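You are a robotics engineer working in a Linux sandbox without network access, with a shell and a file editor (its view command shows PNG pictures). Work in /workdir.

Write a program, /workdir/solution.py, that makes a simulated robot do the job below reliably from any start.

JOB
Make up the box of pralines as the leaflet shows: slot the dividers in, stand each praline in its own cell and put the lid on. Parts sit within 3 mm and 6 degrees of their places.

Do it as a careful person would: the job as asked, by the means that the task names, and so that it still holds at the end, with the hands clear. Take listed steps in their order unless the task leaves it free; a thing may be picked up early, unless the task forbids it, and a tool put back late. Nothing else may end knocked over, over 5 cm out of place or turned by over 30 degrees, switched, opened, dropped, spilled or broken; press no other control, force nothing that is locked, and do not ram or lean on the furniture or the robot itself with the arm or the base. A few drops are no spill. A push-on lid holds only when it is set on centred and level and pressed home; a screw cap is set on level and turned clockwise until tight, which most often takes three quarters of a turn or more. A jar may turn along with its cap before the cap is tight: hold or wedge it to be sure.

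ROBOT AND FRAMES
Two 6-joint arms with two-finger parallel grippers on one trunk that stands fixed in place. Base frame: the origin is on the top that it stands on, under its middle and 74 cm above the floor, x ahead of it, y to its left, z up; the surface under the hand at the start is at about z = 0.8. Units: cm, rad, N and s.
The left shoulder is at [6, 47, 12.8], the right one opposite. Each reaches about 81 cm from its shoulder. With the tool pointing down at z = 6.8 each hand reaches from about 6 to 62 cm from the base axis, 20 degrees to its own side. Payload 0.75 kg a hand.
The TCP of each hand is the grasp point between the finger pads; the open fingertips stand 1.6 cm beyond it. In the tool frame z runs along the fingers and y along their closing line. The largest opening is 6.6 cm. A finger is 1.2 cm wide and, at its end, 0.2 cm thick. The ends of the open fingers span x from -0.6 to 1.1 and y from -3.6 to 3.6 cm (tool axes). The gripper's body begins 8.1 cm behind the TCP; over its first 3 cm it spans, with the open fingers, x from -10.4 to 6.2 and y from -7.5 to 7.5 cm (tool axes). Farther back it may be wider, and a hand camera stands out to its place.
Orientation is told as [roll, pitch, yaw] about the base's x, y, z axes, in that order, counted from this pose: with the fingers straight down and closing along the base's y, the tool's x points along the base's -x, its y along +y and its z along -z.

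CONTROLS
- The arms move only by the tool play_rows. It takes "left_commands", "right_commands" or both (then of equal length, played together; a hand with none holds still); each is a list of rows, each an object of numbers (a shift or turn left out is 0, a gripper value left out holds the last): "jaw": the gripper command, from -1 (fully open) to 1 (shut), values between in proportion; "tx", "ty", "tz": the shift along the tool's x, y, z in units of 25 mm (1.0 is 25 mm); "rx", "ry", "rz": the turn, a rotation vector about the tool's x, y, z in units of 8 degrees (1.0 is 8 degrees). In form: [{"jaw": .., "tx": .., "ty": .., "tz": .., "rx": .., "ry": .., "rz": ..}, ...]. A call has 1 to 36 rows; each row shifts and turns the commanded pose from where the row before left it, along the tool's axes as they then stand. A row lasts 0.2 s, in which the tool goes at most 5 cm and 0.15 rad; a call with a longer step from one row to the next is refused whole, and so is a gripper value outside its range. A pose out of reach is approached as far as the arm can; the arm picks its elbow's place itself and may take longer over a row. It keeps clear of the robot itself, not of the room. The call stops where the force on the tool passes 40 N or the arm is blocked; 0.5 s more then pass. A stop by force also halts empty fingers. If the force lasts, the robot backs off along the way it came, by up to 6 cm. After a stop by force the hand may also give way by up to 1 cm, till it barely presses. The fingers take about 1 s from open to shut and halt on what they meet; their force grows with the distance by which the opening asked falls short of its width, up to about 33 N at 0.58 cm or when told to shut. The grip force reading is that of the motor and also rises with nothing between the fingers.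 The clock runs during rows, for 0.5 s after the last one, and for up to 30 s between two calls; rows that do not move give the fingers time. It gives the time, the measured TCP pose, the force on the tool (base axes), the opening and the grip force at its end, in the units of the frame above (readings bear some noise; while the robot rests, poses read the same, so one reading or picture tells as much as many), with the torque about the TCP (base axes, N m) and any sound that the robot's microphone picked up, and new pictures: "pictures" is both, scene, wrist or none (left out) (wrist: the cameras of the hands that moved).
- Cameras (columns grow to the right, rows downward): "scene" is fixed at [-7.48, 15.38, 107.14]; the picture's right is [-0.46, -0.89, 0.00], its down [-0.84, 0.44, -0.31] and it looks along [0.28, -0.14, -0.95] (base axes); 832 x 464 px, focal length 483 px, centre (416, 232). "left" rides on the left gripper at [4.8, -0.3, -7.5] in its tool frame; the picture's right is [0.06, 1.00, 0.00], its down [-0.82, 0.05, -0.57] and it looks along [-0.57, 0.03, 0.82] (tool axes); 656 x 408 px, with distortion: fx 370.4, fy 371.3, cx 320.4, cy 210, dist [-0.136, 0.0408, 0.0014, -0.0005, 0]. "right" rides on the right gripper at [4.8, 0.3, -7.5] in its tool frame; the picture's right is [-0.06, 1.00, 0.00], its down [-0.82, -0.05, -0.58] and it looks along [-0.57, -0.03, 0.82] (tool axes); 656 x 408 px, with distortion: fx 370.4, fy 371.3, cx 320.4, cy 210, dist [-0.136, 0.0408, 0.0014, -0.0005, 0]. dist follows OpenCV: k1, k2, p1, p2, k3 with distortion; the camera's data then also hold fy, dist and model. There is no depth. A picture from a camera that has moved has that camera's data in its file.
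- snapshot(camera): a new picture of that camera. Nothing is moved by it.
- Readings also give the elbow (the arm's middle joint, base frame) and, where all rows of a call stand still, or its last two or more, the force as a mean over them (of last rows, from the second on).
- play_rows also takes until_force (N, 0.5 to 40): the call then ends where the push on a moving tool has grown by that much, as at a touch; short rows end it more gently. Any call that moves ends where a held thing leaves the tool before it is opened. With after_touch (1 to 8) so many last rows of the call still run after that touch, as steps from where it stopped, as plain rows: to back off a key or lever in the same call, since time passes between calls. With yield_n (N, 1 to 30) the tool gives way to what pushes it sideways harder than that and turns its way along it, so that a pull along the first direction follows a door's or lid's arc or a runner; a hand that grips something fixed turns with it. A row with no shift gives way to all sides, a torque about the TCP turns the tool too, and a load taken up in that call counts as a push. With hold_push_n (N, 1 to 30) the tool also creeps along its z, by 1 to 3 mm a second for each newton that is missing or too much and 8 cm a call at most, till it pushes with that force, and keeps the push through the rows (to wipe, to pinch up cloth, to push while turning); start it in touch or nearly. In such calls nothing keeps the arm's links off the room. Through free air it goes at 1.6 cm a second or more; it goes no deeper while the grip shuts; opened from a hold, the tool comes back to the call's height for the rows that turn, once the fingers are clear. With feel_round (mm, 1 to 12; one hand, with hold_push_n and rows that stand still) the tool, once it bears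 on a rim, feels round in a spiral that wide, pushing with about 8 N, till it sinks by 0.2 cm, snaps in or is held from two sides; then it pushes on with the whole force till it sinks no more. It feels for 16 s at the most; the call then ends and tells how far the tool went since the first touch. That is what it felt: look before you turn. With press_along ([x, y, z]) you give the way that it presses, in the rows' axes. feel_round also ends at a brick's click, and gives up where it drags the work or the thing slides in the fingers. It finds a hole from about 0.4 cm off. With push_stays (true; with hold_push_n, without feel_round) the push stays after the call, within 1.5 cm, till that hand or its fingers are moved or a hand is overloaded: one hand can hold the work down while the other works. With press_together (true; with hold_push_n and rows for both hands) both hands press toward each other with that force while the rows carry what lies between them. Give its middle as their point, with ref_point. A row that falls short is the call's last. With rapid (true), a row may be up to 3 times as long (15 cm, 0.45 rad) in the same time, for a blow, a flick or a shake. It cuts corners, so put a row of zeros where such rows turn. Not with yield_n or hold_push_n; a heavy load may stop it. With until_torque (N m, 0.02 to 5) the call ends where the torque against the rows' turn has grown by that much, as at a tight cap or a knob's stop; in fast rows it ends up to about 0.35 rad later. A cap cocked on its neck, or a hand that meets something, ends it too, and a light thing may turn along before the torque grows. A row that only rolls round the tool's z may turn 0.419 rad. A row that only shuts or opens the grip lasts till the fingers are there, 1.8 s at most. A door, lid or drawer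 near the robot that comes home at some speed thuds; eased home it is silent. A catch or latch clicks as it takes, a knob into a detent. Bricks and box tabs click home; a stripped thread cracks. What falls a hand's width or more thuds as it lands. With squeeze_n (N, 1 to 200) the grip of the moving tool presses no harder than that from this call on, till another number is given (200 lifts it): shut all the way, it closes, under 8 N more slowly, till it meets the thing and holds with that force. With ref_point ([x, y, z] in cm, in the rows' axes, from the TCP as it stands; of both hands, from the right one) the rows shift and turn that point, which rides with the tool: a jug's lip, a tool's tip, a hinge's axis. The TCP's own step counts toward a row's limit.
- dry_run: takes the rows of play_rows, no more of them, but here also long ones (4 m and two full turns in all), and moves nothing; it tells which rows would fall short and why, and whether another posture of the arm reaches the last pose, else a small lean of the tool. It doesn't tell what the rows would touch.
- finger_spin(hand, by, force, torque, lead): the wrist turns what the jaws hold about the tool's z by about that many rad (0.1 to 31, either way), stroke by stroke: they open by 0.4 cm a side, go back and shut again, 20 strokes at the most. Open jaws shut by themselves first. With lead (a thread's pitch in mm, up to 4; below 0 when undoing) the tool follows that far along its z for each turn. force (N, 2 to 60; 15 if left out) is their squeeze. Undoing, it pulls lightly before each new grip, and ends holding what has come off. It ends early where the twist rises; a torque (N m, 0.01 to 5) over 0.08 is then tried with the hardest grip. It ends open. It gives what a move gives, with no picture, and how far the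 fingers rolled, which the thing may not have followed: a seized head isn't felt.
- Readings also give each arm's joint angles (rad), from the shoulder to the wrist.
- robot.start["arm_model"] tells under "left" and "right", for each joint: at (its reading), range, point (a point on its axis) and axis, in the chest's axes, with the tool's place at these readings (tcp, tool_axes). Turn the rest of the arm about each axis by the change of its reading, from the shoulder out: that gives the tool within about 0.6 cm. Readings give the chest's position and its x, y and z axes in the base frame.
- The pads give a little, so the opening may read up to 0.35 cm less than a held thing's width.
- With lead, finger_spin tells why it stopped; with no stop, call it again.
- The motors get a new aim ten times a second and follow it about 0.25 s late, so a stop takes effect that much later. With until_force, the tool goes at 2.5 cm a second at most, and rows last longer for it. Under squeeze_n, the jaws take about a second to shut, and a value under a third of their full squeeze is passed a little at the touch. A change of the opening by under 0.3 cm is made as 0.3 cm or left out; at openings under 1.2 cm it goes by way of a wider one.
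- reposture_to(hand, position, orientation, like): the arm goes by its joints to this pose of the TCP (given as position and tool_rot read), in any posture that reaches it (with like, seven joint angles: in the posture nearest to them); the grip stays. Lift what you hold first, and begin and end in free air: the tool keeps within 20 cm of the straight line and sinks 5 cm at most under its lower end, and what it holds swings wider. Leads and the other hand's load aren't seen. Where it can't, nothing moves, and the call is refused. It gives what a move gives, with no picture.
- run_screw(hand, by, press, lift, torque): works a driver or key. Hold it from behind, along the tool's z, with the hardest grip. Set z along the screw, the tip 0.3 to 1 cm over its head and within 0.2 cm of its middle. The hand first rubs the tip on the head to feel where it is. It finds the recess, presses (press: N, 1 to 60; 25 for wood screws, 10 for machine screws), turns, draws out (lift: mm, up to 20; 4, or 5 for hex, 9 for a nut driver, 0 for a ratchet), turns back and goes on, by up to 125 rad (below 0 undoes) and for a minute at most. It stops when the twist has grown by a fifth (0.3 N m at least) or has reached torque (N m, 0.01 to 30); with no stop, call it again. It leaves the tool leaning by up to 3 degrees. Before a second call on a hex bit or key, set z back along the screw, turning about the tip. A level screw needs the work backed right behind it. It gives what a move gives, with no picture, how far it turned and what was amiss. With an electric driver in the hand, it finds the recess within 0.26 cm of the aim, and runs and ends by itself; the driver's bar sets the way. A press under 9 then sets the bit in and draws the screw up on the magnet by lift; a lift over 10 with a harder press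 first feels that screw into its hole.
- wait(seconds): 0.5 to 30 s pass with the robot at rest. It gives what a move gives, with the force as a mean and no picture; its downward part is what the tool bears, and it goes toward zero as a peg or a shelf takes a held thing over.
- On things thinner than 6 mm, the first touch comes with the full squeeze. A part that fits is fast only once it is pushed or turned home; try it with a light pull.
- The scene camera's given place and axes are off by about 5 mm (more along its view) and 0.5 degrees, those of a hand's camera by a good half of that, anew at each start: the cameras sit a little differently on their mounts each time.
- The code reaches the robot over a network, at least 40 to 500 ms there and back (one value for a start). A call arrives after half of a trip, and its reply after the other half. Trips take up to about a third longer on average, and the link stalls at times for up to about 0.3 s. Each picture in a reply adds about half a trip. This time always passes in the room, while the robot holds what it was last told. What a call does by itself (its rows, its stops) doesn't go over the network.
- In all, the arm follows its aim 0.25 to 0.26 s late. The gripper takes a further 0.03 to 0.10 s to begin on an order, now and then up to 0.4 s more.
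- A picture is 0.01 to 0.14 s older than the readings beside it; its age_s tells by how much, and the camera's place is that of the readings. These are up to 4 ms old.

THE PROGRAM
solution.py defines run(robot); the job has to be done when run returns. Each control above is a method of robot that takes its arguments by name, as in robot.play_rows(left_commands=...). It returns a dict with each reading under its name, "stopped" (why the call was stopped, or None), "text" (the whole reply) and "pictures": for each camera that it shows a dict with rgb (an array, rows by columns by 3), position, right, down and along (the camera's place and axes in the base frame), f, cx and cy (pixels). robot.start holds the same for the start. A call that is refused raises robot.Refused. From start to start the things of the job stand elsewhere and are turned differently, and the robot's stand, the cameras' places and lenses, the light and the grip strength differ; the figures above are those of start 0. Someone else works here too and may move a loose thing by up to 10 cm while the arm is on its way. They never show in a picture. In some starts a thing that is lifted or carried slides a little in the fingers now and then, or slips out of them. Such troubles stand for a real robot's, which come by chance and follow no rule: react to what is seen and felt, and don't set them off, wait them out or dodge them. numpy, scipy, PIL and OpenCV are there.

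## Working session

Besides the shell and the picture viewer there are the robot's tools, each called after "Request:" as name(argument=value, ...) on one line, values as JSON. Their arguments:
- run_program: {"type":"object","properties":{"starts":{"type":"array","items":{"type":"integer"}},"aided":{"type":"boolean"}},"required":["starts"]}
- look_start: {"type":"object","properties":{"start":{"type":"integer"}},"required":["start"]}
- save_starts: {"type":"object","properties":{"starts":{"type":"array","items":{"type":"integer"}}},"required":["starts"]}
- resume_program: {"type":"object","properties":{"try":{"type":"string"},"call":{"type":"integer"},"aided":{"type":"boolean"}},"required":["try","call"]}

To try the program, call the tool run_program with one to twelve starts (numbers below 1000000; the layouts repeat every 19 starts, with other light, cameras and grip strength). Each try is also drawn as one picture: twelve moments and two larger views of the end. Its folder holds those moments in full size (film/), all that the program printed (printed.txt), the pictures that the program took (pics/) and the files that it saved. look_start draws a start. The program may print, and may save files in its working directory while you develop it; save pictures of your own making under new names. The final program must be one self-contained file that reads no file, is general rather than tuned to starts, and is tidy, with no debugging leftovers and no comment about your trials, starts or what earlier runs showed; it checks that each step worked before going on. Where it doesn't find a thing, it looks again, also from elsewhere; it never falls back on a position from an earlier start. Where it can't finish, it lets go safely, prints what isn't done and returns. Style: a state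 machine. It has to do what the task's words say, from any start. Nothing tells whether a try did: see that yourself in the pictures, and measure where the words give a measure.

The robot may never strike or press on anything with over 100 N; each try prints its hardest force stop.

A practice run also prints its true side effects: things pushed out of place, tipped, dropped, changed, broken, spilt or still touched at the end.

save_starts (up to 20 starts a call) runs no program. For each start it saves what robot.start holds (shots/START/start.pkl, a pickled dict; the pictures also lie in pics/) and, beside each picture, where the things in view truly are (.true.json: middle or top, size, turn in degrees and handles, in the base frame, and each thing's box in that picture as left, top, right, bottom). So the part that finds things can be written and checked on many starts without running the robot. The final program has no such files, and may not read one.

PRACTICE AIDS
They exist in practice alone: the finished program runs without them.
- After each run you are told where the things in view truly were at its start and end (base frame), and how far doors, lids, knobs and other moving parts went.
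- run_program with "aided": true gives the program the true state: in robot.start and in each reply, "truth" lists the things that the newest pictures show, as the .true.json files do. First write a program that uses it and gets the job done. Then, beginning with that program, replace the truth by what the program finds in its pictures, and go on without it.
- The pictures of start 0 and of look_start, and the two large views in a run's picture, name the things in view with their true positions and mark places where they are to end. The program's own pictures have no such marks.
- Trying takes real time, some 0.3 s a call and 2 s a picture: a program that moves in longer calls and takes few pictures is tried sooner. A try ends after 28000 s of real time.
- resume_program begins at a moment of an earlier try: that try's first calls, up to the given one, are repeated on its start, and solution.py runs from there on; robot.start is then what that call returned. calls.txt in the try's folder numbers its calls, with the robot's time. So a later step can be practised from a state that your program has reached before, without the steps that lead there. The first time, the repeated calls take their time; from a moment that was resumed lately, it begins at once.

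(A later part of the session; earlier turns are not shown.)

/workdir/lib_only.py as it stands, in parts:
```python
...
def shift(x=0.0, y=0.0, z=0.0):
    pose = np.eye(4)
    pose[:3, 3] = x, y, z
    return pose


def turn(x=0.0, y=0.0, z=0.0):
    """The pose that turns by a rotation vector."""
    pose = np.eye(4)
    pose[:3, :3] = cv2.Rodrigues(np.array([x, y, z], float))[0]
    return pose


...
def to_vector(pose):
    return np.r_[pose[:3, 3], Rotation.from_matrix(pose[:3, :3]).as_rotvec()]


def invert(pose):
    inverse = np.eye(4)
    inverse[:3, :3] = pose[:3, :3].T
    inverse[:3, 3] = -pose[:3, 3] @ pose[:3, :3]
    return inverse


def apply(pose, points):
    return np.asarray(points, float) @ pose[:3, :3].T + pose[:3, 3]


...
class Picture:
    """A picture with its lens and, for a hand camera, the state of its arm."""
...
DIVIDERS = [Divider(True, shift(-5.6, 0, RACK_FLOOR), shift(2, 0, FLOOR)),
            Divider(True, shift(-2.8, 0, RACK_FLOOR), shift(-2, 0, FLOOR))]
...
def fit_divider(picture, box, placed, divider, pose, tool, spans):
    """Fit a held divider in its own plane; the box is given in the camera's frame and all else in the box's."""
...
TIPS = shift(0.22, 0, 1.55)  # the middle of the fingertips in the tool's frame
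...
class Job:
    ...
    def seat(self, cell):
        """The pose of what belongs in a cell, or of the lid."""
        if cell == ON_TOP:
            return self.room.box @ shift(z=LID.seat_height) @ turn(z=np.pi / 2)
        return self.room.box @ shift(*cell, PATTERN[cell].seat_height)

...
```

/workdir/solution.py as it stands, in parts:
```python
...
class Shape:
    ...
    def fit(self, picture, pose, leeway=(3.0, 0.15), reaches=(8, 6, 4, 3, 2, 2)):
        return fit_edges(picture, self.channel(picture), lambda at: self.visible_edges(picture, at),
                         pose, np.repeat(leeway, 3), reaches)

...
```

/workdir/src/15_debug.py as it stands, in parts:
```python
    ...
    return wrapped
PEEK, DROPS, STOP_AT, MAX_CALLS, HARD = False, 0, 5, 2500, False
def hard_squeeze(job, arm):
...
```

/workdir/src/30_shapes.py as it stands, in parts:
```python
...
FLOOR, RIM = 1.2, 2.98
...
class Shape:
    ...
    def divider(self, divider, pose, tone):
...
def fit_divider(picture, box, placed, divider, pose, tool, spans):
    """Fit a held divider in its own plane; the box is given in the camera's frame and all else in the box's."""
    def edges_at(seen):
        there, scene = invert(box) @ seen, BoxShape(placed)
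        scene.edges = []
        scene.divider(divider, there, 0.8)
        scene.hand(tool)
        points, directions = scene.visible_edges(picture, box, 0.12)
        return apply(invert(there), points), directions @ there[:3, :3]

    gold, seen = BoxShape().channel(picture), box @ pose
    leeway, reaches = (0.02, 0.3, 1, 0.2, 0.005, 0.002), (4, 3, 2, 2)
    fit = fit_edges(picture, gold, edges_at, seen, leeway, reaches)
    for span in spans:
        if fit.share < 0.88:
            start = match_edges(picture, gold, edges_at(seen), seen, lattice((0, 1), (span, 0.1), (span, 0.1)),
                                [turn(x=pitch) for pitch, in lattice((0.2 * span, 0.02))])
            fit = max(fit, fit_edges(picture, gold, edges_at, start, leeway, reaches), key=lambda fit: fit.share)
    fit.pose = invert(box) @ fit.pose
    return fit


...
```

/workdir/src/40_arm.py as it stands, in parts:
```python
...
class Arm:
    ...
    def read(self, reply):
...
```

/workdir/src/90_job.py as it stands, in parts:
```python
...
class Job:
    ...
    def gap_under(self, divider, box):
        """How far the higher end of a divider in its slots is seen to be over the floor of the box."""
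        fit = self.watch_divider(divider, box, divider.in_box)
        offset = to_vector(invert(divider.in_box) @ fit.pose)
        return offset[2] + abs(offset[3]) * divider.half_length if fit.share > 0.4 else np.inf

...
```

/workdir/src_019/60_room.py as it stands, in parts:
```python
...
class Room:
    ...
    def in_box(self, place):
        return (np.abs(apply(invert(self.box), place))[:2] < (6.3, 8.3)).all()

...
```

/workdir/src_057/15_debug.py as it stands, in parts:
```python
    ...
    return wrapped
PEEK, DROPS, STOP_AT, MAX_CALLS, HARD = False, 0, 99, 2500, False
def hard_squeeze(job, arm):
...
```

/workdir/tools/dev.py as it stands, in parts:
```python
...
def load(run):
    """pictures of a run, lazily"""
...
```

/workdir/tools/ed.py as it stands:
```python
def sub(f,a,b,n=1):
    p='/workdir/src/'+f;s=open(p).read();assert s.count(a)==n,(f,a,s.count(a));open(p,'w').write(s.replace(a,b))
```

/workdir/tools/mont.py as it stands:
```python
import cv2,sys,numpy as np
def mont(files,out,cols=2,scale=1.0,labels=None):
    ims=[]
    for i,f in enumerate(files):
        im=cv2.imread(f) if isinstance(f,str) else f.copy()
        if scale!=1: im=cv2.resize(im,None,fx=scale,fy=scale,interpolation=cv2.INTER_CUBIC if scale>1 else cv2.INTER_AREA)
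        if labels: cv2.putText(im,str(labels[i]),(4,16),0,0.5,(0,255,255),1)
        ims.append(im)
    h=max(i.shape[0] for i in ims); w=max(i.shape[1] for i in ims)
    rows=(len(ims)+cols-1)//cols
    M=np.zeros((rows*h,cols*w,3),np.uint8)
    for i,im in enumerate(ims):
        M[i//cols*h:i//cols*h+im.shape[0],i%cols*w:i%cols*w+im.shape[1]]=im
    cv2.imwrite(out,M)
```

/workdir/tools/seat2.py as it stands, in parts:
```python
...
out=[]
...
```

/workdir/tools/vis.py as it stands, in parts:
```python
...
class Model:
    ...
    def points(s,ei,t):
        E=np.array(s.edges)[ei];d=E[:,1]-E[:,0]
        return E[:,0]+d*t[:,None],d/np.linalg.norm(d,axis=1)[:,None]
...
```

```bash
cd /workdir && python - <<'E'
exec(open('tools/ed.py').read())
sub('30_shapes.py','''    """Fit a held divider in its own plane; the box is given in the camera's frame and all else in the box's."""
''','''    """Fit a held divider in its own plane; the box is given in the camera's frame and all else in the box's.

    What is down in the box of a short divider lies in shadow, and is left out.
    """
''')
sub('30_shapes.py','''        return apply(invert(there), points), directions @ there[:3, :3]
''','''        lit = divider.long | (points[:, 2] > RIM - 0.4)
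        return apply(invert(there), points[lit]), directions[lit] @ there[:3, :3]
''')
E
python build.py lib && python tools/replay17.py; diff src_053/40_arm.py src_057/40_arm.py; diff src_053/90_job.py src_057/90_job.py; sed -n 265,380p src/90_job.py
```

```text
div2 dict_keys(['box', 'div', 'k', 'tool'])
139 0.61 168 [-0.21  0.49 -0.48  0.13 -0.2  -0.03] | div 0.82 49 [ 0.19 -0.32 -0.24] gap -0.01
142 0.61 169 [-0.53  0.91 -0.79  0.04 -0.2  -0.13] | div 0.52 31 [0.21 0.09 0.09] gap 0.02
158 0.62 171 [-0.66  1.38 -0.64  0.06 -0.21 -0.01] | div 0.6 37 [-0.    0.26 -0.38] gap 0.07
161 0.61 166 [-0.69  1.91 -0.59  0.05 -0.18 -0.03] | div 0.52 31 [0.2  0.26 0.28] gap 0.06
180 0.63 174 [-1.51  1.6   0.11 -0.14  0.57 -0.25] | div 0.61 37 [-0.06 -0.36 -0.37] gap 0.0
182 0.6 166 [-1.62  2.09  0.27 -0.15  0.6  -0.28] | div 0.5 30 [0.11 0.17 0.6 ] gap 0.08
200 0.63 173 [-4.51  1.28 -0.21 -0.17  0.52 -0.03] | div 0.62 38 [-0.2   0.26  0.25] gap 0.05
203 0.59 162 [-4.41  2.25 -0.09 -0.19  0.55 -0.15] | div 0.52 31 [-0.1   0.22  0.56] gap 0.08
221 0.64 176 [-2.64  0.93 -0.17 -0.09  0.57 -0.22] | div 0.62 37 [0.24 0.51 0.12] gap 0.06
241 0.59 163 [-3.03  0.59 -0.24 -0.15  0.63 -0.3 ] | div 0.67 42 [-0.36  1.35 -1.92] gap 0.34
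243 0.6 167 [-2.78  0.78 -0.27 -0.14  0.6  -0.27] | div 0.52 31 [-0.39  0.24  0.63] gap 0.09
259 0.64 176 [-4.26  1.97 -0.27 -0.14  0.59 -0.43] | div 0.51 31 [0.42 0.7  0.7 ] gap 0.15
276 0.6 178 [-6.29  1.02 -0.99 -0.21  0.49 -0.4 ] | div 0.51 31 [-0.33  0.21  0.35] gap 0.06
295 0.68 188 [-2.43  0.82 -0.57 -0.13  0.63 -0.17] | div 0.55 34 [ 0.32  0.48 -0.17] gap 0.07
312 0.65 176 [-4.47  0.99 -0.84 -0.13  0.66 -0.42] | div 0.52 31 [0.19 1.69 0.29] gap 0.2
337 0.6 164 [-3.52  1.16 -0.91 -0.19  0.49 -0.1 ] | div 0.52 32 [0.25 1.85 0.48] gap 0.24
352 0.62 172 [-3.16  0.69 -0.96 -0.24  0.55 -0.1 ] | div 0.52 32 [-0.01  1.21  0.7 ] gap 0.2
367 0.63 176 [-2.72  0.86 -0.99 -0.25  0.54  0.06] | div 0.52 32 [0.19 1.56 1.14] gap 0.28
394 0.62 173 [-0.58  0.11 -1.83  0.04 -0.03  0.15] | div 0.52 32 [0.47 2.18 1.79] gap 0.41
396 0.6 165 [-1.42  1.3  -1.44  0.05 -0.01  0.01] | div 0.52 32 [ 0.06 -0.23 -0.25] gap 0.0
268c268,271
<         self.play([{"jaw": 1.0}], squeeze_n=force)
---
>         """Shut the fingers. The joints that swing the tool sideways lose their lead first, or they would creep on."""
>         leading = self.ways * [1, 0, 0, 1, 0, 1]
>         self.ways = self.ways - leading
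>         self.play(self.rows_to(self.command - leading * FRICTION) + [{"jaw": 1.0}], squeeze_n=force)
508a509
>         peek(arm, "up")  #D
566a568
>         peek(arm, "opened")  #D
567a570
>         peek(arm, "lifted")  #D
        seats = [self.room.box @ shift(*cell, praline.kind.seat_height) for cell in PATTERN]
        return min(seats, key=lambda seat: distance(seat[:3, 3], praline.place))

    def needs_centring(self):
        """Whether the thing is a praline that stands in a cell, off its middle, and has not been pushed too often."""
        seat = self.seat_under(self.thing)
        return (self.thing.kind is not LID and stands_in(self.thing, seat) and self.centrings < 6
                and not is_centred(self.thing, seat, 0.18 + 0.01 * self.centrings))

    def free_seats(self, kind):
        """Where a thing of a kind is wanted, by cell. A lid that is in the way is first laid back where it was."""
        if kind is LID:
            return {None: self.lid_home} if self.lid_in_way else {ON_TOP: self.seat(ON_TOP)}
        return {cell: self.seat(cell) for cell in PATTERN if PATTERN[cell] is kind and cell not in self.filled}

    def seated(self):
        return [Thing(PATTERN[cell], self.seat(cell)) for cell in self.filled]

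    def fill(self, cell):
        self.filled.append(cell)
        self.unchecked.append(cell)
        self.box_checked &= len(self.filled) < len(PATTERN)

    def see_box(self, picture, *held):
        """The box as it shows in a picture, with all that is in it and with things held over it."""
        pralines = [apply(invert(self.room.box), thing.place) for thing in self.seated() + list(held)]
        return self.locate(picture, "box", BoxShape(self.slotted, pralines))

    def look_at(self, arm, place):
        """A picture of a place; at the box it is anchored to the box."""
        picture = arm.look()
        if self.room.at_box(place):
            picture.anchor(self.see_box(picture), self.room.box)
            LOG[-1]["anchor"] = picture.box, picture.correction  #D
        return picture

    def close_views(self, arm, place, back):
        """Three poses from which a hand sees a place, from as different sides as are handy."""
        outward, drawn_back = bearing(place - arm.chain.shoulder), shift(back - 5.5, 0, -back)
        views = [(tool_at(place, outward + twist, lean) @ drawn_back, 0.04 * twist ** 2 + 0.5 * lean ** 2)
                 for twist, lean in product(np.linspace(-1.6, 1.6, 9), (-0.2, 0, 0.2, 0.4, 0.55))]
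        views = [(pose, cost) for pose, cost in views if arm.chain.reaches(pose) and self.room.is_clear(pose)]
        if not views:
            lean = 0.1 if distance(place, arm.chain.shoulder) > 30 else -0.7
            return [arm.viewpoint(place, 2 * back + 12, twist, lean) for twist in (0, -0.6, 0.6)]
        rays = unit(np.array([place - (pose @ arm.mount)[:3, 3] for pose, _ in views]))
        costs = np.array([cost + 0.1 * max(0, 4 - arm.chain.body_gap(pose)) + 0.3 * self.room.mishaps_near(pose)
                          for pose, cost in views])
        chosen = [costs.argmin()]
        while len(chosen) < 3:
            chosen.append((np.linalg.norm(rays[:, None] - rays[chosen], axis=2).min(1).clip(0, 0.45) - costs).argmax())
        return [views[k][0] for k in chosen]

    def study(self, place, back=7, arm=None):
        """Three pictures of a place from close by, with the hand last used unless the other is much nearer."""
        arm = arm or min(self.arms, key=lambda arm: distance(arm.chain.shoulder, place) - 20 * (arm is self.at_work))
        self.employ(arm)
        arm.open_to(WIDEST)
        pictures = []
        for view in self.close_views(arm, place, back):
            arm.travel(view, 8.5 + 3 * self.lid_in_way)
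            pictures.append(self.look_at(arm, place))
        return pictures

    def confirm(self, pictures, spotted):
        """The loose things that are truly where some were spotted."""
        found = [search_body(pictures, thing.kind, self.room.guesses(thing)) for thing in spotted]
        note("  confirm", pictures[0].index, [(t.kind.name[:2], round(float(t.merit), 1), t.place, round(np.degrees(tilt_of(t.pose)))) for t in found])  #D
        return surest([thing for thing in found if thing.place[2] > 0.6
                       and thing.merit * thing.colour_share(pictures) > 0.7 * thing.kind.least_merit
                       and all(np.linalg.norm(thing.place - other.place) > 1.5 for other in self.seated())])

    def plan_move(self, arms):
        others = [other for other in self.things if distance(other.place, self.thing.place) > 2.2]
        planner = Planner(self.room, self.arms, self.thing, others, 4 + 2 * self.detours)
        return best_plan(plan for arm in arms for plan in planner.plans(arm, self.free_seats(self.thing.kind)))

    def choose(self):
        """Check the box wherever there is doubt; else pick what to fetch next, in the leaflet's order."""
        if not self.lid_in_way and (self.unchecked or not self.box_checked):
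            return self.check_cell if self.unchecked else self.check_box
        kind = LID if self.lid_in_way else next(kind for kind in PRALINES + [LID] if self.free_seats(kind))
        alike = [thing for thing in self.things if thing.kind is kind]
        self.thing = max(alike, key=lambda thing: thing.merit, default=Thing(kind, np.eye(4)))
        if not alike:
            self.box_checked = kind is LID
            raise Setback(f"no {kind.name} is in sight", self.survey)
        return self.inspect

    def inspect(self):
        """Look at the chosen thing from close by, with the hand that is likely to move it."""
        kind, place = self.thing.kind, self.thing.place
        STATE["tag"] = f"inspect {kind.name}"  #D
        self.things = [thing for thing in self.things if thing is not self.thing]
        rough = self.plan_move(self.arms)
        if rough is None:
            note("  unreachable", place, float(self.thing.merit))  #D
            raise Setback(f"a {kind.name} is out of reach", self.choose)
        pictures = self.study(place, 12 if kind is LID else 7, rough.arm)
        spotted = self.room.spot(pictures, self.seated())
        outside = [thing for thing in spotted if not self.room.at_box(thing.place)]
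        near = [thing for thing in spotted
                if distance(thing.place, place) < 6 and (thing.kind is kind or thing in outside)]
        if not any(thing.kind is kind and distance(thing.place, place) < 0.8 for thing in near):
            near.append(Thing(kind, shift(*place)))
        near = self.confirm(pictures, near)
        note("  expected", place)  #D
        alike = [thing for thing in near if thing.kind is kind]
        if not alike:
            raise Setback(f"the {kind.name} is not where it was", self.look_around)
        self.thing = min(alike, key=lambda thing: distance(thing.place, place))
        for cell, seat in self.free_seats(kind).items():
            if cell in PATTERN and stands_in(self.thing, seat):
                self.fill(cell)
                return self.choose
        self.things = distinct([self.thing] + near + self.things + outside)
```

```bash
cd /workdir && cat > tools/seat3.py <<'E'
exec(open('/workdir/tools/dev.py').read())
import re
neg=[];held={0:[],1:[]}
for d in sorted(glob.glob('/workdir/runs/0[3-9]*')):
    if not os.path.exists(d+'/log.pkl'): continue
    st,log,get=load(os.path.basename(d))
    for i,l in enumerate(log):
        e=l['extra']
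        if 'tool' in e and 'k' in e and l['cam']=='right' and l['tag'].startswith('div') and (e['tool']@TIPS)[2,3]>3.2:
            try: p=get(i)
            except AssertionError: break
            k=e['k'];dv=DIVIDERS[k]
            f=fit_divider(p,e['box'],DIVIDERS[:k],dv,e['div'],e['tool'],()); held[k>1].append((f.share,f.agreeing))
            if k>1:
                tool=dv.in_box@invert(e['div'])@e['tool']
                f=fit_divider(p,e['box'],DIVIDERS[:k],dv,dv.in_box,tool,()); o=to_vector(invert(dv.in_box)@f.pose)
                neg.append((f.share,f.agreeing,o[2]+abs(o[3])*6.2))
neg=np.array(neg);print('empty slot',len(neg),np.percentile(neg[:,0],[50,90,99,100]))
for k in held: a=np.array(held[k]);print('held',k,len(a),np.percentile(a[:,0],[0,1,5,50]),np.percentile(a[:,1],[0,1,5,50]))
# a divider that stands too high, made by looking for it lower down than it is
rows=[r for r in pickle.load(open('/workdir/seat.pkl','rb')) if r['k']>1][::6]
for dz,pitch in((.4,0),(.7,0),(1.2,0),(1.8,0),(.3,.045),(.3,-.045),(.6,.09),(.6,-.09),(.9,.14),(.9,-.14)):
    ok=0
    for r in rows:
        p=Picture(r['data']); p.clear=r['clear'].astype(np.float32); k=r['k']; dv=DIVIDERS[k]
        box=r['box']@dv.in_box@invert(shift(z=dz)@turn(x=pitch))@invert(dv.in_box)
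        f=fit_divider(p,box,DIVIDERS[:k],dv,dv.in_box,r['tool'],()); o=to_vector(invert(dv.in_box)@f.pose)
        ok+=f.share>.35 and o[2]+abs(o[3])*6.2<.24
    print(dz,pitch,'wrongly passed',ok,'of',len(rows))
E
python tools/seat3.py
```

```text
empty slot 316 [0.   0.15 0.22 0.26]
held 0 894 [0.55 0.74 0.89 0.99] [ 55.    94.86 137.   161.  ]
held 1 316 [0.72 0.77 0.81 0.97] [ 89.    98.15 106.75 124.  ]
0.4 0 wrongly passed 0 of 60
0.7 0 wrongly passed 0 of 60
1.2 0 wrongly passed 0 of 60
1.8 0 wrongly passed 0 of 60
0.3 0.045 wrongly passed 0 of 60
0.3 -0.045 wrongly passed 0 of 60
0.6 0.09 wrongly passed 0 of 60
0.6 -0.09 wrongly passed 0 of 60
0.9 0.14 wrongly passed 0 of 60
0.9 -0.14 wrongly passed 0 of 60
```

```bash
cd /workdir && python - <<'E'
exec(open('tools/ed.py').read())
sub('90_job.py','if fit.share > 0.4 else np.inf','if fit.share > 0.35 else np.inf')
sub('15_debug.py','False, 0, 5, 2500, False','False, 0, 99, 2500, False')
E
python build.py final && python tools/lint.py && cp solution.py solution_060.py && rm -rf src_060 && cp -r src src_060 && diff solution_053.py solution.py
```

```text
once: ['run']
undefined: set()
attrs never read: {'state'}
longest [119, 120, 120, 120, 120] 0
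479c479,482
<     """Fit a held divider in its own plane; the box is given in the camera's frame and all else in the box's."""
---
>     """Fit a held divider in its own plane; the box is given in the camera's frame and all else in the box's.
> 
>     What is down in the box of a short divider lies in shadow, and is left out.
>     """
486c489,490
<         return apply(invert(there), points), directions @ there[:3, :3]
---
>         lit = divider.long | (points[:, 2] > RIM - 0.4)
>         return apply(invert(there), points[lit]), directions[lit] @ there[:3, :3]
1681c1685
<         return offset[2] + abs(offset[3]) * divider.half_length if fit.share > 0.4 else np.inf
---
>         return offset[2] + abs(offset[3]) * divider.half_length if fit.share > 0.35 else np.inf
```

Request:
run_program(starts=[114017,152005,152017,171005,114000,114001,114002,114003,114006,114012])

```text
start 114017: the program ran to its end; ended at 1776 s after 793 calls; force stops 0; side effects: none; picture: runs/060_start114017/film.png
truly, at the start (base frame, cm): long divider middle [20.9, 21.0, 1.7], turned -90.0 degrees; long divider middle [23.7, 21.0, 1.7], turned -90.0 degrees; short divider middle [26.5, 21.0, 1.7], turned -90.0 degrees; short divider middle [29.3, 21.0, 1.7], turned -90.0 degrees; short divider middle [32.1, 21.0, 1.7], turned -90.0 degrees; dark praline middle [19.0, -22.2, 1.2], turned 19.0 degrees; dark praline middle [34.8, -48.7, 1.2], turned 77.0 degrees; dark praline middle [43.3, -50.9, 1.2], turned -57.0 degrees; dark praline middle [46.1, -42.0, 1.2], turned 8.0 degrees; cherry praline middle [11.8, -21.4, 1.3], turned -111.0 degrees; cherry praline middle [42.2, -18.4, 1.3], turned 144.0 degrees; cherry praline middle [23.9, -51.5, 1.3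], turned -30.0 degrees; cherry praline middle [40.9, -40.5, 2.7], turned 50.0 degrees; pistachio praline middle [19.5, -15.4, 1.2], turned -32.0 degrees; layered praline middle [34.5, -30.1, 2.6], turned 103.0 degrees; layered praline middle [32.8, -25.2, 2.6], turned 152.0 degrees
truly, at the end (base frame, cm): long divider middle [33.0, -5.1, 2.1], turned -90.0 degrees; long divider middle [28.9, -5.1, 2.1], turned -90.0 degrees; short divider middle [30.9, -9.1, 2.1], turned 0.0 degrees; short divider middle [31.0, -5.1, 2.1], turned 0.0 degrees; short divider middle [30.9, -1.1, 2.1], turned 0.0 degrees; dark praline middle [27.0, 1.0, 2.4], turned 60.0 degrees; dark praline middle [31.0, -3.1, 2.4], turned -166.0 degrees; dark praline middle [35.0, -11.1, 2.4], turned -11.0 degrees; dark praline middle [30.8, -7.1, 2.4], turned 52.0 degrees; cherry praline middle [30.9, -11.1, 2.5], turned -142.0 degrees; cherry praline middle [27.0, -11.2, 2.5], turned 100.0 degrees; cherry praline middle [30.9, 0.9, 2.5], turned 30.0 degrees; cherry praline middle [35.0, 0.9, 2.5], turned 82.0 degrees; pistachio praline middle [27.1, -3.0, 2.4], turned 57.0 degrees; pistachio praline middle [34.9, -7.2, 2.4], turned -43.0 degrees; layered praline middle [34.9, -3.1, 2.4], turned 180.0 degrees
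Setback: the cherry praline is not where it was
Setback: the right arm was stopped: stopped in row 11 (right hand): the held thing left the tool; the commanded pose is now the measured one
Setback: the pistachio praline slipped out of the fingers
Setback: no lid is in sight
Setback: no lid is in sight
Setback: no lid is in sight
Setback: no lid is in sight
Setback: no lid is in sight
Setback: no lid is in sight
Setback: no lid is in sight
The box is made up.

start 152005: the program ran to its end; ended at 1236 s after 563 calls; force stops 0; side effects: none; picture: runs/060_start152005/film.png
truly, at the start (base frame, cm): long divider middle [20.9, 21.0, 1.7], turned -90.0 degrees; long divider middle [23.7, 21.0, 1.7], turned -90.0 degrees; short divider middle [26.5, 21.0, 1.7], turned -90.0 degrees; short divider middle [29.3, 21.0, 1.7], turned -90.0 degrees; short divider middle [32.1, 21.0, 1.7], turned -90.0 degrees; dark praline middle [33.0, -33.9, 2.6], turned 144.0 degrees; dark praline middle [49.4, -21.5, 1.2], turned 129.0 degrees; dark praline middle [38.7, -50.4, 1.2], turned -10.0 degrees; dark praline middle [43.7, -24.3, 1.2], turned 51.0 degrees; cherry praline middle [45.7, -43.5, 1.3], turned -121.0 degrees; cherry praline middle [26.3, -49.3, 1.3], turned 65.0 degrees; cherry praline middle [26.7, -28.8, 2.7], turned 169.0 degrees; cherry praline middle [34.1, -26.1, 2.7], turned 69.0 degrees; pistachio praline middle [18.1, -28.9, 1.2], turned -99.0 degrees; pistachio praline middle [50.3, -10.5, 1.2], turned 175.0 degrees; layered praline middle [32.7, -52.0, 1.2], turned 80.0 degrees
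truly, at the end (base frame, cm): long divider middle [33.1, -5.1, 2.1], turned -90.0 degrees; long divider middle [29.1, -5.1, 2.1], turned -90.0 degrees; short divider middle [31.1, -9.1, 2.1], turned 0.0 degrees; short divider middle [31.1, -5.0, 2.1], turned 0.0 degrees; short divider middle [31.0, -1.1, 2.1], turned 0.0 degrees; dark praline middle [31.0, -6.9, 2.4], turned 168.0 degrees; dark praline middle [31.2, -3.2, 2.4], turned 175.0 degrees; dark praline middle [27.1, 1.0, 2.4], turned 48.0 degrees; dark praline middle [35.0, -11.0, 2.4], turned 79.0 degrees; cherry praline middle [31.0, 1.0, 2.5], turned -77.0 degrees; cherry praline middle [35.1, 1.0, 2.5], turned 170.0 degrees; cherry praline middle [31.0, -11.1, 2.5], turned 170.0 degrees; cherry praline middle [26.9, -11.1, 2.5], turned 85.0 degrees; pistachio praline middle [27.1, -3.0, 2.4], turned -84.0 degrees; pistachio praline middle [35.1, -7.2, 2.4], turned 67.0 degrees; layered praline middle [26.9, -7.1, 2.4], turned -180.0 degrees
The box is made up.

start 152017: the program ran to its end; ended at 1331 s after 562 calls; force stops 0; side effects: none; picture: runs/060_start152017/film.png
truly, at the start (base frame, cm): long divider middle [20.9, 21.0, 1.7], turned -90.0 degrees; long divider middle [23.7, 21.0, 1.7], turned -90.0 degrees; short divider middle [26.5, 21.0, 1.7], turned -90.0 degrees; short divider middle [29.3, 21.0, 1.7], turned -90.0 degrees; short divider middle [32.1, 21.0, 1.7], turned -90.0 degrees; dark praline middle [34.8, -48.7, 1.2], turned 77.0 degrees; dark praline middle [43.3, -50.9, 1.2], turned -57.0 degrees; dark praline middle [46.1, -42.0, 1.2], turned 8.0 degrees; cherry praline middle [11.8, -21.4, 1.3], turned -111.0 degrees; cherry praline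 middle [42.2, -18.4, 1.3], turned 144.0 degrees; cherry praline middle [23.9, -51.5, 1.3], turned -30.0 degrees; cherry praline middle [40.9, -40.5, 2.7], turned 50.0 degrees; pistachio praline middle [18.1, -35.3, 1.2], turned 41.0 degrees; layered praline middle [34.5, -30.1, 2.6], turned 103.0 degrees; layered praline middle [32.8, -25.2, 2.6], turned 152.0 degrees; clear box lid middle [54.4, 27.7, 2.7], turned 148.0 degrees
truly, at the end (base frame, cm): long divider middle [33.0, -5.1, 2.1], turned -90.0 degrees; long divider middle [29.0, -5.1, 2.1], turned -90.0 degrees; short divider middle [30.9, -9.0, 2.1], turned 0.0 degrees; short divider middle [31.0, -5.0, 2.1], turned 0.0 degrees; short divider middle [31.0, -1.0, 2.1], turned 0.0 degrees; dark praline middle [26.9, 1.1, 2.4], turned 58.0 degrees; dark praline middle [30.9, -3.1, 2.4], turned 45.0 degrees; dark praline middle [35.1, -11.1, 2.4], turned -3.0 degrees; dark praline middle [31.0, -7.0, 2.4], turned 53.0 degrees; cherry praline middle [26.8, -11.1, 2.5], turned -148.0 degrees; cherry praline middle [30.9, -11.2, 2.5], turned 174.0 degrees; cherry praline middle [30.9, 0.9, 2.5], turned 31.0 degrees; cherry praline middle [35.0, 0.8, 2.5], turned 82.0 degrees; pistachio praline middle [35.0, -7.0, 2.4], turned 53.0 degrees; pistachio praline middle [27.0, -3.1, 2.4], turned -51.0 degrees; layered praline middle [27.0, -7.1, 2.4], turned 180.0 degrees
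The box is made up.

start 171005: the program ran to its end; ended at 1297 s after 578 calls; force stops 0; side effects: none; picture: runs/060_start171005/film.png
truly, at the start (base frame, cm): long divider middle [20.9, 21.0, 1.7], turned -90.0 degrees; long divider middle [23.7, 21.0, 1.7], turned -90.0 degrees; short divider middle [26.5, 21.0, 1.7], turned -90.0 degrees; short divider middle [29.3, 21.0, 1.7], turned -90.0 degrees; short divider middle [32.1, 21.0, 1.7], turned -90.0 degrees; dark praline middle [33.0, -33.9, 2.6], turned 144.0 degrees; dark praline middle [49.4, -21.5, 1.2], turned 129.0 degrees; dark praline middle [38.7, -50.4, 1.2], turned -10.0 degrees; dark praline middle [43.7, -24.3, 1.2], turned 51.0 degrees; cherry praline middle [45.7, -43.5, 1.3], turned -121.0 degrees; cherry praline middle [26.3, -49.3, 1.3], turned 65.0 degrees; cherry praline middle [26.7, -28.8, 2.7], turned 169.0 degrees; cherry praline middle [34.1, -26.1, 2.7], turned 69.0 degrees; pistachio praline middle [18.1, -28.9, 1.2], turned -99.0 degrees; pistachio praline middle [50.3, -10.5, 1.2], turned 175.0 degrees; layered praline middle [32.7, -52.0, 1.2], turned 80.0 degrees
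truly, at the end (base frame, cm): long divider middle [33.0, -4.9, 2.1], turned -90.0 degrees; long divider middle [29.0, -4.9, 2.1], turned -90.0 degrees; short divider middle [30.9, -9.0, 2.1], turned 0.0 degrees; short divider middle [30.9, -4.9, 2.1], turned 0.0 degrees; short divider middle [30.9, -0.9, 2.1], turned 0.0 degrees; dark praline middle [31.0, -2.9, 2.4], turned 156.0 degrees; dark praline middle [26.9, 1.1, 2.4], turned 173.0 degrees; dark praline middle [31.0, -6.9, 2.4], turned 44.0 degrees; dark praline middle [35.0, -11.0, 2.4], turned 82.0 degrees; cherry praline middle [34.8, 1.2, 2.5], turned -75.0 degrees; cherry praline middle [30.9, 1.1, 2.5], turned 170.0 degrees; cherry praline middle [30.9, -10.9, 2.5], turned 171.0 degrees; cherry praline middle [26.8, -11.0, 2.5], turned 87.0 degrees; pistachio praline middle [35.0, -6.8, 2.4], turned -81.0 degrees; pistachio praline middle [26.8, -2.8, 2.4], turned -160.0 degrees; layered praline middle [34.9, -2.8, 2.4], turned -180.0 degrees
Setback: the divider did not go into its slots
Setback: the divider did not go into its slots
Setback: the divider did not go into its slots
The box is made up.

start 114000: the program ran to its end; ended at 1403 s after 562 calls; force stops 0; side effects: none; picture: runs/060_start114000/film.png
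truly, at the start (base frame, cm): long divider middle [20.9, 31.0, 1.7], turned -90.0 degrees; long divider middle [23.7, 31.0, 1.7], turned -90.0 degrees; short divider middle [26.5, 31.0, 1.7], turned -90.0 degrees; short divider middle [29.3, 31.0, 1.7], turned -90.0 degrees; short divider middle [32.1, 31.0, 1.7], turned -90.0 degrees; dark praline middle [13.5, -9.5, 1.2], turned 8.0 degrees; dark praline middle [36.5, -27.0, 2.6], turned -129.0 degrees; dark praline middle [39.9, -42.5, 1.2], turned -64.0 degrees; dark praline middle [16.5, -14.7, 1.2], turned -20.0 degrees; cherry praline middle [19.0, -22.3, 1.3], turned -70.0 degrees; cherry praline middle [48.6, 0.2, 1.3], turned -151.0 degrees; cherry praline middle [16.0, -0.1, 1.3], turned 27.0 degrees; cherry praline middle [35.2, -36.3, 2.7], turned 89.0 degrees; pistachio praline middle [17.4, 9.4, 1.2], turned -39.0 degrees; pistachio praline middle [14.3, -31.7, 1.2], turned 60.0 degrees; layered praline middle [25.1, -23.9, 2.6], turned -87.0 degrees
truly, at the end (base frame, cm): long divider middle [33.0, 4.9, 2.1], turned -90.0 degrees; long divider middle [28.9, 4.9, 2.1], turned -90.0 degrees; short divider middle [30.9, 0.9, 2.1], turned 0.0 degrees; short divider middle [31.0, 4.9, 2.1], turned 0.0 degrees; short divider middle [30.9, 8.9, 2.1], turned 0.0 degrees; dark praline middle [30.9, 2.9, 2.4], turned -30.0 degrees; dark praline middle [27.0, 11.0, 2.4], turned -120.0 degrees; dark praline middle [35.0, -1.2, 2.4], turned -32.0 degrees; dark praline middle [31.0, 7.0, 2.4], turned -52.0 degrees; cherry praline middle [26.9, -1.2, 2.5], turned -24.0 degrees; cherry praline middle [30.9, 11.0, 2.5], turned -152.0 degrees; cherry praline middle [34.9, 11.0, 2.5], turned 55.0 degrees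; cherry praline middle [30.9, -1.2, 2.5], turned 120.0 degrees; pistachio praline middle [27.0, 6.8, 2.4], turned -10.0 degrees; pistachio praline middle [34.9, 2.8, 2.4], turned -49.0 degrees; layered praline middle [34.9, 7.0, 2.4], turned -1.0 degrees
Setback: the divider did not go into its slots
The box is made up.

start 114001: the program ran to its end; ended at 1861 s after 775 calls; force stops 0; side effects: none; picture: runs/060_start114001/film.png
truly, at the start (base frame, cm): long divider middle [10.9, 26.0, 1.7], turned -90.0 degrees; long divider middle [13.7, 26.0, 1.7], turned -90.0 degrees; short divider middle [16.5, 26.0, 1.7], turned -90.0 degrees; short divider middle [19.3, 26.0, 1.7], turned -90.0 degrees; short divider middle [22.1, 26.0, 1.7], turned -90.0 degrees; dark praline middle [36.3, -1.3, 1.2], turned -9.0 degrees; dark praline middle [24.8, -22.0, 2.6], turned 162.0 degrees; dark praline middle [35.2, -40.3, 1.2], turned -82.0 degrees; cherry praline middle [17.0, -34.1, 2.7], turned -167.0 degrees; cherry praline middle [39.0, -7.0, 1.3], turned -176.0 degrees; cherry praline middle [9.2, -28.2, 1.3], turned -84.0 degrees; cherry praline middle [33.6, -17.7, 1.3], turned 120.0 degrees; pistachio praline middle [39.1, -23.4, 1.2], turned 131.0 degrees; layered praline middle [1.8, -23.1, 1.2], turned -84.0 degrees; layered praline middle [32.8, -26.5, 1.2], turned 45.0 degrees; clear box lid middle [33.4, 31.4, 2.7], turned -94.0 degrees
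truly, at the end (base frame, cm): long divider middle [23.0, -0.1, 2.1], turned -90.0 degrees; long divider middle [18.9, 0.0, 2.1], turned -90.0 degrees; short divider middle [20.9, -4.0, 2.1], turned 0.0 degrees; short divider middle [20.9, 0.0, 2.1], turned 0.0 degrees; short divider middle [21.0, 3.9, 2.1], turned 0.0 degrees; dark praline middle [25.0, -6.0, 2.4], turned -30.0 degrees; dark praline middle [17.0, 5.9, 2.4], turned -147.0 degrees; dark praline middle [21.0, -2.1, 2.4], turned 150.0 degrees; dark praline middle [21.0, 2.0, 2.4], turned -57.0 degrees; cherry praline middle [20.9, -6.2, 2.5], turned 180.0 degrees; cherry praline middle [24.9, 6.0, 2.5], turned -127.0 degrees; cherry praline middle [16.9, -6.1, 2.5], turned 152.0 degrees; cherry praline middle [20.9, 5.9, 2.5], turned 149.0 degrees; pistachio praline middle [24.9, -2.1, 2.4], turned 160.0 degrees; pistachio praline middle [17.0, 2.0, 2.4], turned 134.0 degrees; layered praline middle [24.9, 1.9, 2.4], turned 180.0 degrees
Setback: the fingers do not hold the layered praline
The box is made up.

start 114002: the program ran to its end; ended at 1626 s after 702 calls; force stops 0; side effects: none; picture: runs/060_start114002/film.png
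truly, at the start (base frame, cm): long divider middle [20.9, 36.0, 1.7], turned -90.0 degrees; long divider middle [23.7, 36.0, 1.7], turned -90.0 degrees; short divider middle [26.5, 36.0, 1.7], turned -90.0 degrees; short divider middle [29.3, 36.0, 1.7], turned -90.0 degrees; short divider middle [32.1, 36.0, 1.7], turned -90.0 degrees; dark praline middle [49.1, 1.4, 1.2], turned -140.0 degrees; dark praline middle [42.7, -35.0, 1.2], turned 162.0 degrees; dark praline middle [43.4, -9.4, 1.2], turned 29.0 degrees; dark praline middle [35.5, -26.6, 2.6], turned 141.0 degrees; cherry praline middle [35.4, -14.7, 2.7], turned 142.0 degrees; cherry praline middle [19.2, -9.7, 1.3], turned -171.0 degrees; cherry praline middle [12.3, -5.3, 1.3], turned 55.0 degrees; cherry praline middle [12.5, -17.6, 1.3], turned -17.0 degrees; pistachio praline middle [32.0, -6.8, 2.6], turned 147.0 degrees; pistachio praline middle [18.9, -21.5, 1.2], turned 102.0 degrees; layered praline middle [43.9, -2.4, 1.2], turned 8.0 degrees
truly, at the end (base frame, cm): long divider middle [33.1, 10.0, 2.1], turned -90.0 degrees; long divider middle [29.1, 10.0, 2.1], turned -90.0 degrees; short divider middle [31.1, 6.0, 2.1], turned 0.0 degrees; short divider middle [31.1, 10.0, 2.1], turned 0.0 degrees; short divider middle [31.1, 14.0, 2.1], turned 0.0 degrees; dark praline middle [27.1, 16.0, 2.4], turned -151.0 degrees; dark praline middle [35.2, 4.0, 2.4], turned -166.0 degrees; dark praline middle [31.2, 8.0, 2.4], turned 75.0 degrees; dark praline middle [31.1, 11.9, 2.4], turned 152.0 degrees; cherry praline middle [27.0, 4.1, 2.5], turned 142.0 degrees; cherry praline middle [35.1, 15.9, 2.5], turned 149.0 degrees; cherry praline middle [31.1, 16.2, 2.5], turned 8.0 degrees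; cherry praline middle [31.1, 4.1, 2.5], turned -57.0 degrees; pistachio praline middle [27.0, 11.9, 2.4], turned 160.0 degrees; pistachio praline middle [35.2, 8.0, 2.4], turned 128.0 degrees; layered praline middle [35.1, 11.9, 2.4], turned 0.0 degrees
Setback: the layered praline is not where it was
The box is made up.

start 114003: the program ran to its end; ended at 1572 s after 697 calls; force stops 0; side effects: none; picture: runs/060_start114003/film.png
truly, at the start (base frame, cm): long divider middle [20.9, 36.0, 1.7], turned -90.0 degrees; long divider middle [23.7, 36.0, 1.7], turned -90.0 degrees; short divider middle [26.5, 36.0, 1.7], turned -90.0 degrees; short divider middle [29.3, 36.0, 1.7], turned -90.0 degrees; short divider middle [32.1, 36.0, 1.7], turned -90.0 degrees; dark praline middle [18.4, -32.8, 1.2], turned 53.0 degrees; dark praline middle [25.8, -16.4, 2.6], turned 127.0 degrees; dark praline middle [12.0, -15.6, 1.2], turned 64.0 degrees; dark praline middle [49.0, -9.1, 1.2], turned 111.0 degrees; cherry praline middle [47.6, -2.4, 1.3], turned 109.0 degrees; cherry praline middle [32.1, -3.9, 1.3], turned -52.0 degrees; cherry praline middle [42.5, -7.6, 1.5], turned -132.0 degrees; cherry praline middle [31.0, -26.0, 2.7], turned -56.0 degrees; pistachio praline middle [41.6, 14.6, 1.2], turned -95.0 degrees; pistachio praline middle [18.5, -27.1, 1.2], turned -56.0 degrees; layered praline middle [18.9, 2.7, 1.2], turned -28.0 degrees
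truly, at the end (base frame, cm): long divider middle [33.0, 10.0, 2.1], turned -90.0 degrees; long divider middle [29.0, 10.0, 2.1], turned -90.0 degrees; short divider middle [31.0, 6.1, 2.1], turned 0.0 degrees; short divider middle [31.0, 10.1, 2.1], turned 0.0 degrees; short divider middle [31.0, 14.0, 2.1], turned 0.0 degrees; dark praline middle [27.0, 16.1, 2.4], turned 68.0 degrees; dark praline middle [31.0, 8.1, 2.4], turned 120.0 degrees; dark praline middle [31.1, 12.0, 2.4], turned 75.0 degrees; dark praline middle [35.1, 4.0, 2.4], turned 152.0 degrees; cherry praline middle [31.0, 16.1, 2.5], turned 120.0 degrees; cherry praline middle [35.1, 16.1, 2.5], turned -21.0 degrees; cherry praline middle [31.0, 4.0, 2.5], turned -106.0 degrees; cherry praline middle [27.0, 3.9, 2.5], turned -42.0 degrees; pistachio praline middle [27.1, 12.0, 2.4], turned -124.0 degrees; pistachio praline middle [35.0, 8.0, 2.4], turned -27.0 degrees; layered praline middle [34.9, 11.9, 2.4], turned 0.0 degrees
Setback: the dark praline has moved
Setback: the dark praline is not where it was
The box is made up.

start 114006: the program ran to its end; ended at 1448 s after 589 calls; force stops 0; side effects: none; picture: runs/060_start114006/film.png
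truly, at the start (base frame, cm): long divider middle [10.9, 26.0, 1.7], turned -90.0 degrees; long divider middle [13.7, 26.0, 1.7], turned -90.0 degrees; short divider middle [16.5, 26.0, 1.7], turned -90.0 degrees; short divider middle [19.3, 26.0, 1.7], turned -90.0 degrees; short divider middle [22.1, 26.0, 1.7], turned -90.0 degrees; dark praline middle [35.9, 2.3, 1.2], turned -173.0 degrees; dark praline middle [2.4, -22.4, 1.2], turned 40.0 degrees; dark praline middle [7.4, -10.9, 1.2], turned -153.0 degrees; dark praline middle [17.4, -15.1, 1.4], turned 0.0 degrees; cherry praline middle [32.4, -40.7, 1.3], turned -16.0 degrees; cherry praline middle [39.3, -21.3, 1.3], turned 105.0 degrees; cherry praline middle [25.4, -28.9, 2.7], turned 44.0 degrees; pistachio praline middle [30.3, -13.8, 1.2], turned 119.0 degrees; pistachio praline middle [33.3, -25.8, 1.4], turned 90.0 degrees; layered praline middle [17.9, -31.1, 2.6], turned 165.0 degrees; layered praline middle [20.8, -21.3, 2.6], turned 154.0 degrees
truly, at the end (base frame, cm): long divider middle [35.2, 0.6, 2.0], turned -116.0 degrees; long divider middle [31.7, 2.3, 2.3], turned -116.0 degrees; short divider middle [31.7, -2.1, 2.3], turned -26.0 degrees; short divider middle [33.5, 1.4, 2.1], turned -26.0 degrees; short divider middle [35.2, 5.1, 2.0], turned -26.0 degrees; dark praline middle [33.6, -5.8, 2.7], turned 85.0 degrees; dark praline middle [34.8, 3.5, 2.3], turned -4.0 degrees; dark praline middle [32.5, -0.2, 2.5], turned -166.0 degrees; dark praline middle [47.6, -52.2, 1.5], turned -77.0 degrees; cherry praline middle [24.3, -47.8, 1.3], turned 55.0 degrees; cherry praline middle [32.4, -40.7, 1.3], turned -16.0 degrees; cherry praline middle [39.3, -21.3, 1.3], turned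 105.0 degrees; cherry praline middle [25.4, -28.9, 2.7], turned 44.0 degrees; pistachio praline middle [30.3, -13.8, 1.2], turned 119.0 degrees; pistachio praline middle [33.3, -25.8, 1.4], turned 90.0 degrees; layered praline middle [17.9, -31.1, 2.6], turned 165.0 degrees
Setback: the right arm was stopped: stopped in row 8 (right hand): the held thing left the tool; the commanded pose is now the measured one
Setback: the dark praline slipped out of the fingers
Setback: a dark praline does not stand in its cell
Setback: a dark praline does not stand in its cell
Setback: a dark praline does not stand in its cell
Setback: the dark praline is not where it was
Setback: the dark praline is not where it was
Setback: the dark praline is not where it was
Setback: the dark praline is not where it was
Setback: the dark praline is not where it was
Setback: the dark praline is not where it was
Setback: the dark praline is not where it was
Setback: the dark praline is not where it was
Setback: the dark praline is not where it was
Setback: the dark praline is not where it was
Setback: the dark praline is not where it was
Setback: the dark praline has moved
Setback: a dark praline does not stand in its cell
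Setback: the dark praline is not where it was
Setback: the dark praline is not where it was
Not done: pralines not in their cells: 12; lid not on: 1

start 114012: the program ran to its end; ended at 1958 s after 796 calls; force stops 0; side effects: none; picture: runs/060_start114012/film.png
truly, at the start (base frame, cm): long divider middle [20.9, 36.0, 1.7], turned -90.0 degrees; long divider middle [23.7, 36.0, 1.7], turned -90.0 degrees; short divider middle [26.5, 36.0, 1.7], turned -90.0 degrees; short divider middle [29.3, 36.0, 1.7], turned -90.0 degrees; short divider middle [32.1, 36.0, 1.7], turned -90.0 degrees; dark praline middle [16.4, -29.3, 1.2], turned -166.0 degrees; dark praline middle [19.3, 14.5, 1.2], turned -95.0 degrees; dark praline middle [43.5, -31.6, 1.2], turned -105.0 degrees; dark praline middle [30.3, -19.9, 2.6], turned -174.0 degrees; cherry praline middle [24.4, -9.2, 2.7], turned -83.0 degrees; cherry praline middle [43.7, -5.0, 1.3], turned 177.0 degrees; cherry praline middle [13.3, -9.4, 1.3], turned -4.0 degrees; cherry praline middle [13.5, -16.5, 1.3], turned 90.0 degrees; pistachio praline middle [48.8, -16.8, 1.2], turned 12.0 degrees; pistachio praline middle [45.8, -23.6, 1.2], turned 158.0 degrees; layered praline middle [41.3, 2.9, 1.2], turned -53.0 degrees
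truly, at the end (base frame, cm): long divider middle [33.1, 10.0, 2.1], turned -90.0 degrees; long divider middle [29.1, 10.0, 2.1], turned -90.0 degrees; short divider middle [31.1, 6.0, 2.1], turned 0.0 degrees; short divider middle [31.1, 10.0, 2.1], turned 0.0 degrees; short divider middle [31.1, 14.0, 2.1], turned 0.0 degrees; dark praline middle [35.2, 4.1, 2.4], turned 180.0 degrees; dark praline middle [27.1, 16.0, 2.4], turned -109.0 degrees; dark praline middle [31.1, 11.9, 2.4], turned -50.0 degrees; dark praline middle [31.1, 7.9, 2.4], turned -179.0 degrees; cherry praline middle [27.0, 3.9, 2.5], turned -97.0 degrees; cherry praline middle [35.2, 16.1, 2.5], turned -94.0 degrees; cherry praline middle [31.1, 3.9, 2.5], turned -33.0 degrees; cherry praline middle [31.1, 16.1, 2.5], turned 103.0 degrees; pistachio praline middle [35.2, 8.1, 2.4], turned 27.0 degrees; pistachio praline middle [27.1, 12.0, 2.4], turned 175.0 degrees; layered praline middle [35.1, 11.9, 2.4], turned 0.0 degrees
Setback: the divider did not go into its slots
Setback: the right arm was stopped: stopped in row 5 (right hand): the held thing left the tool; the commanded pose is now the measured one
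Setback: the dark praline slipped out of the fingers
The box is made up.
```

View /workdir/runs/060_start114006/film.png

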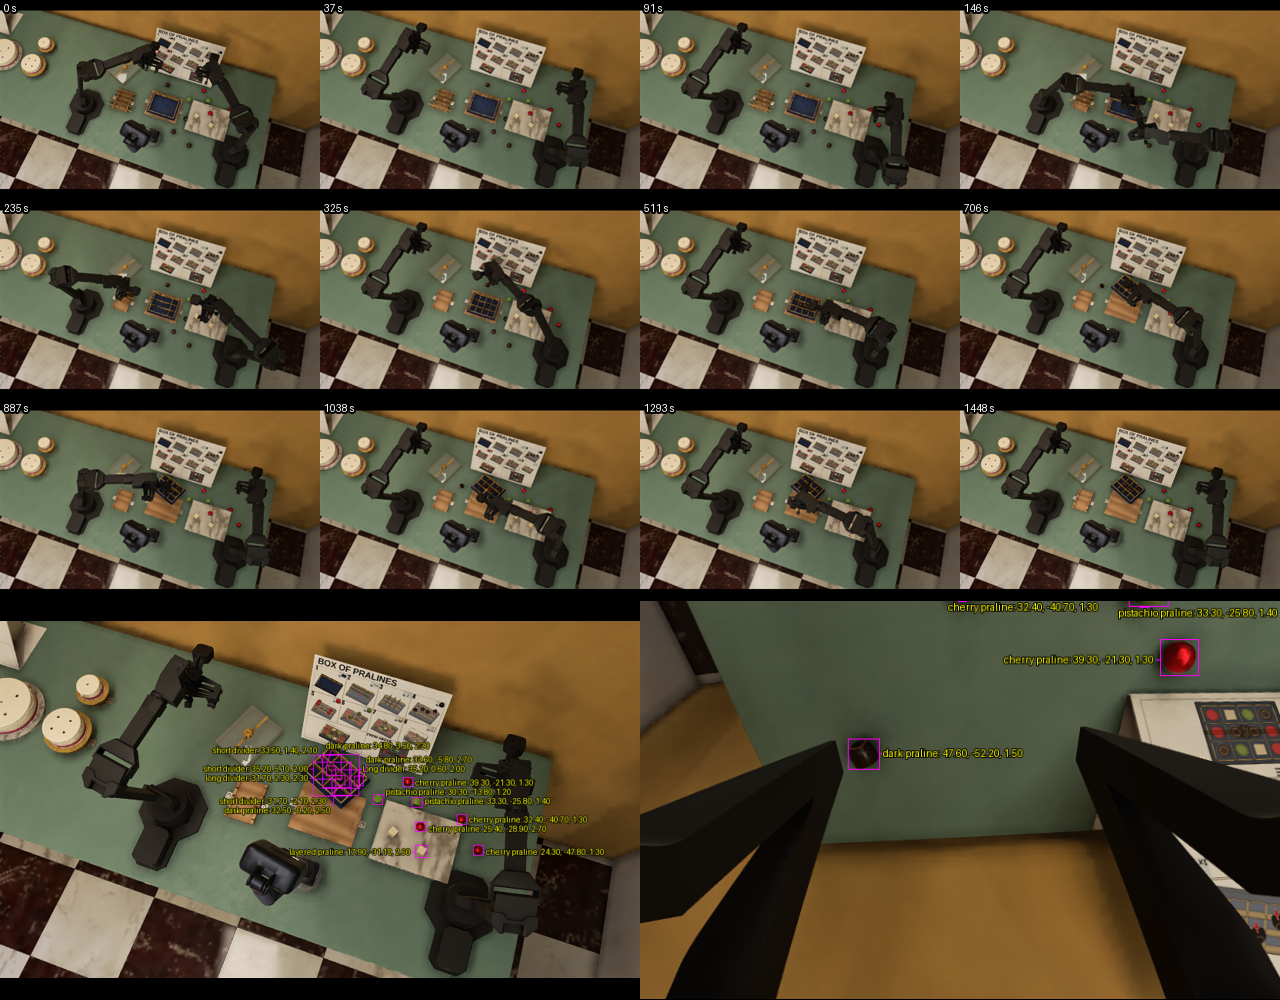

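```bash
cd /workdir; ls runs/060_start114006/pics | grep png | sed 's/.png//; s/_right/r/; s/_left/l/' | sed -n '55,400p' | tr '\n' ' '
```

```text
182r 184l 192r 194r 200r 202r 204r 208r 213r 223r 225r 228r 231r 233r 235r 239r 244r 253r 255r 257r 260r 263r 265r 268r 275r 283r 285r 288r 291r 293r 295r 299r 305r 314r 316r 318r 321r 328r 334l 336l 338l 340l 342l 345r 347r 349r 352r 354r 356r 360r 362r 364r 368r 370r 372r 375r 377r 379r 383r 385r 387r 390r 392r 394r 399l 401l 403l 405l 408l 410l 413l 415l 419r 421r 423r 425r 430l 432l 434l 436l 439l 441l 443l 446l 449l 451l 453l 455l 459r 461r 464r 466r 470l 472l 474l 476l 479l 482l 484l 486l 489l 491l 493l 495l 500r 502r 504r 506r 510l 512l 514l 517l 522r 524r 526r 529r 537r 544r 547r 549r 552r 557r 564r 566r 568r 571r 578r 586r 588r 590r 593r 595r 597r 601r 603r 605r 608r 616r 624r 626r 628r 632l 634l 636l 638l 641l 643l 645l 
```

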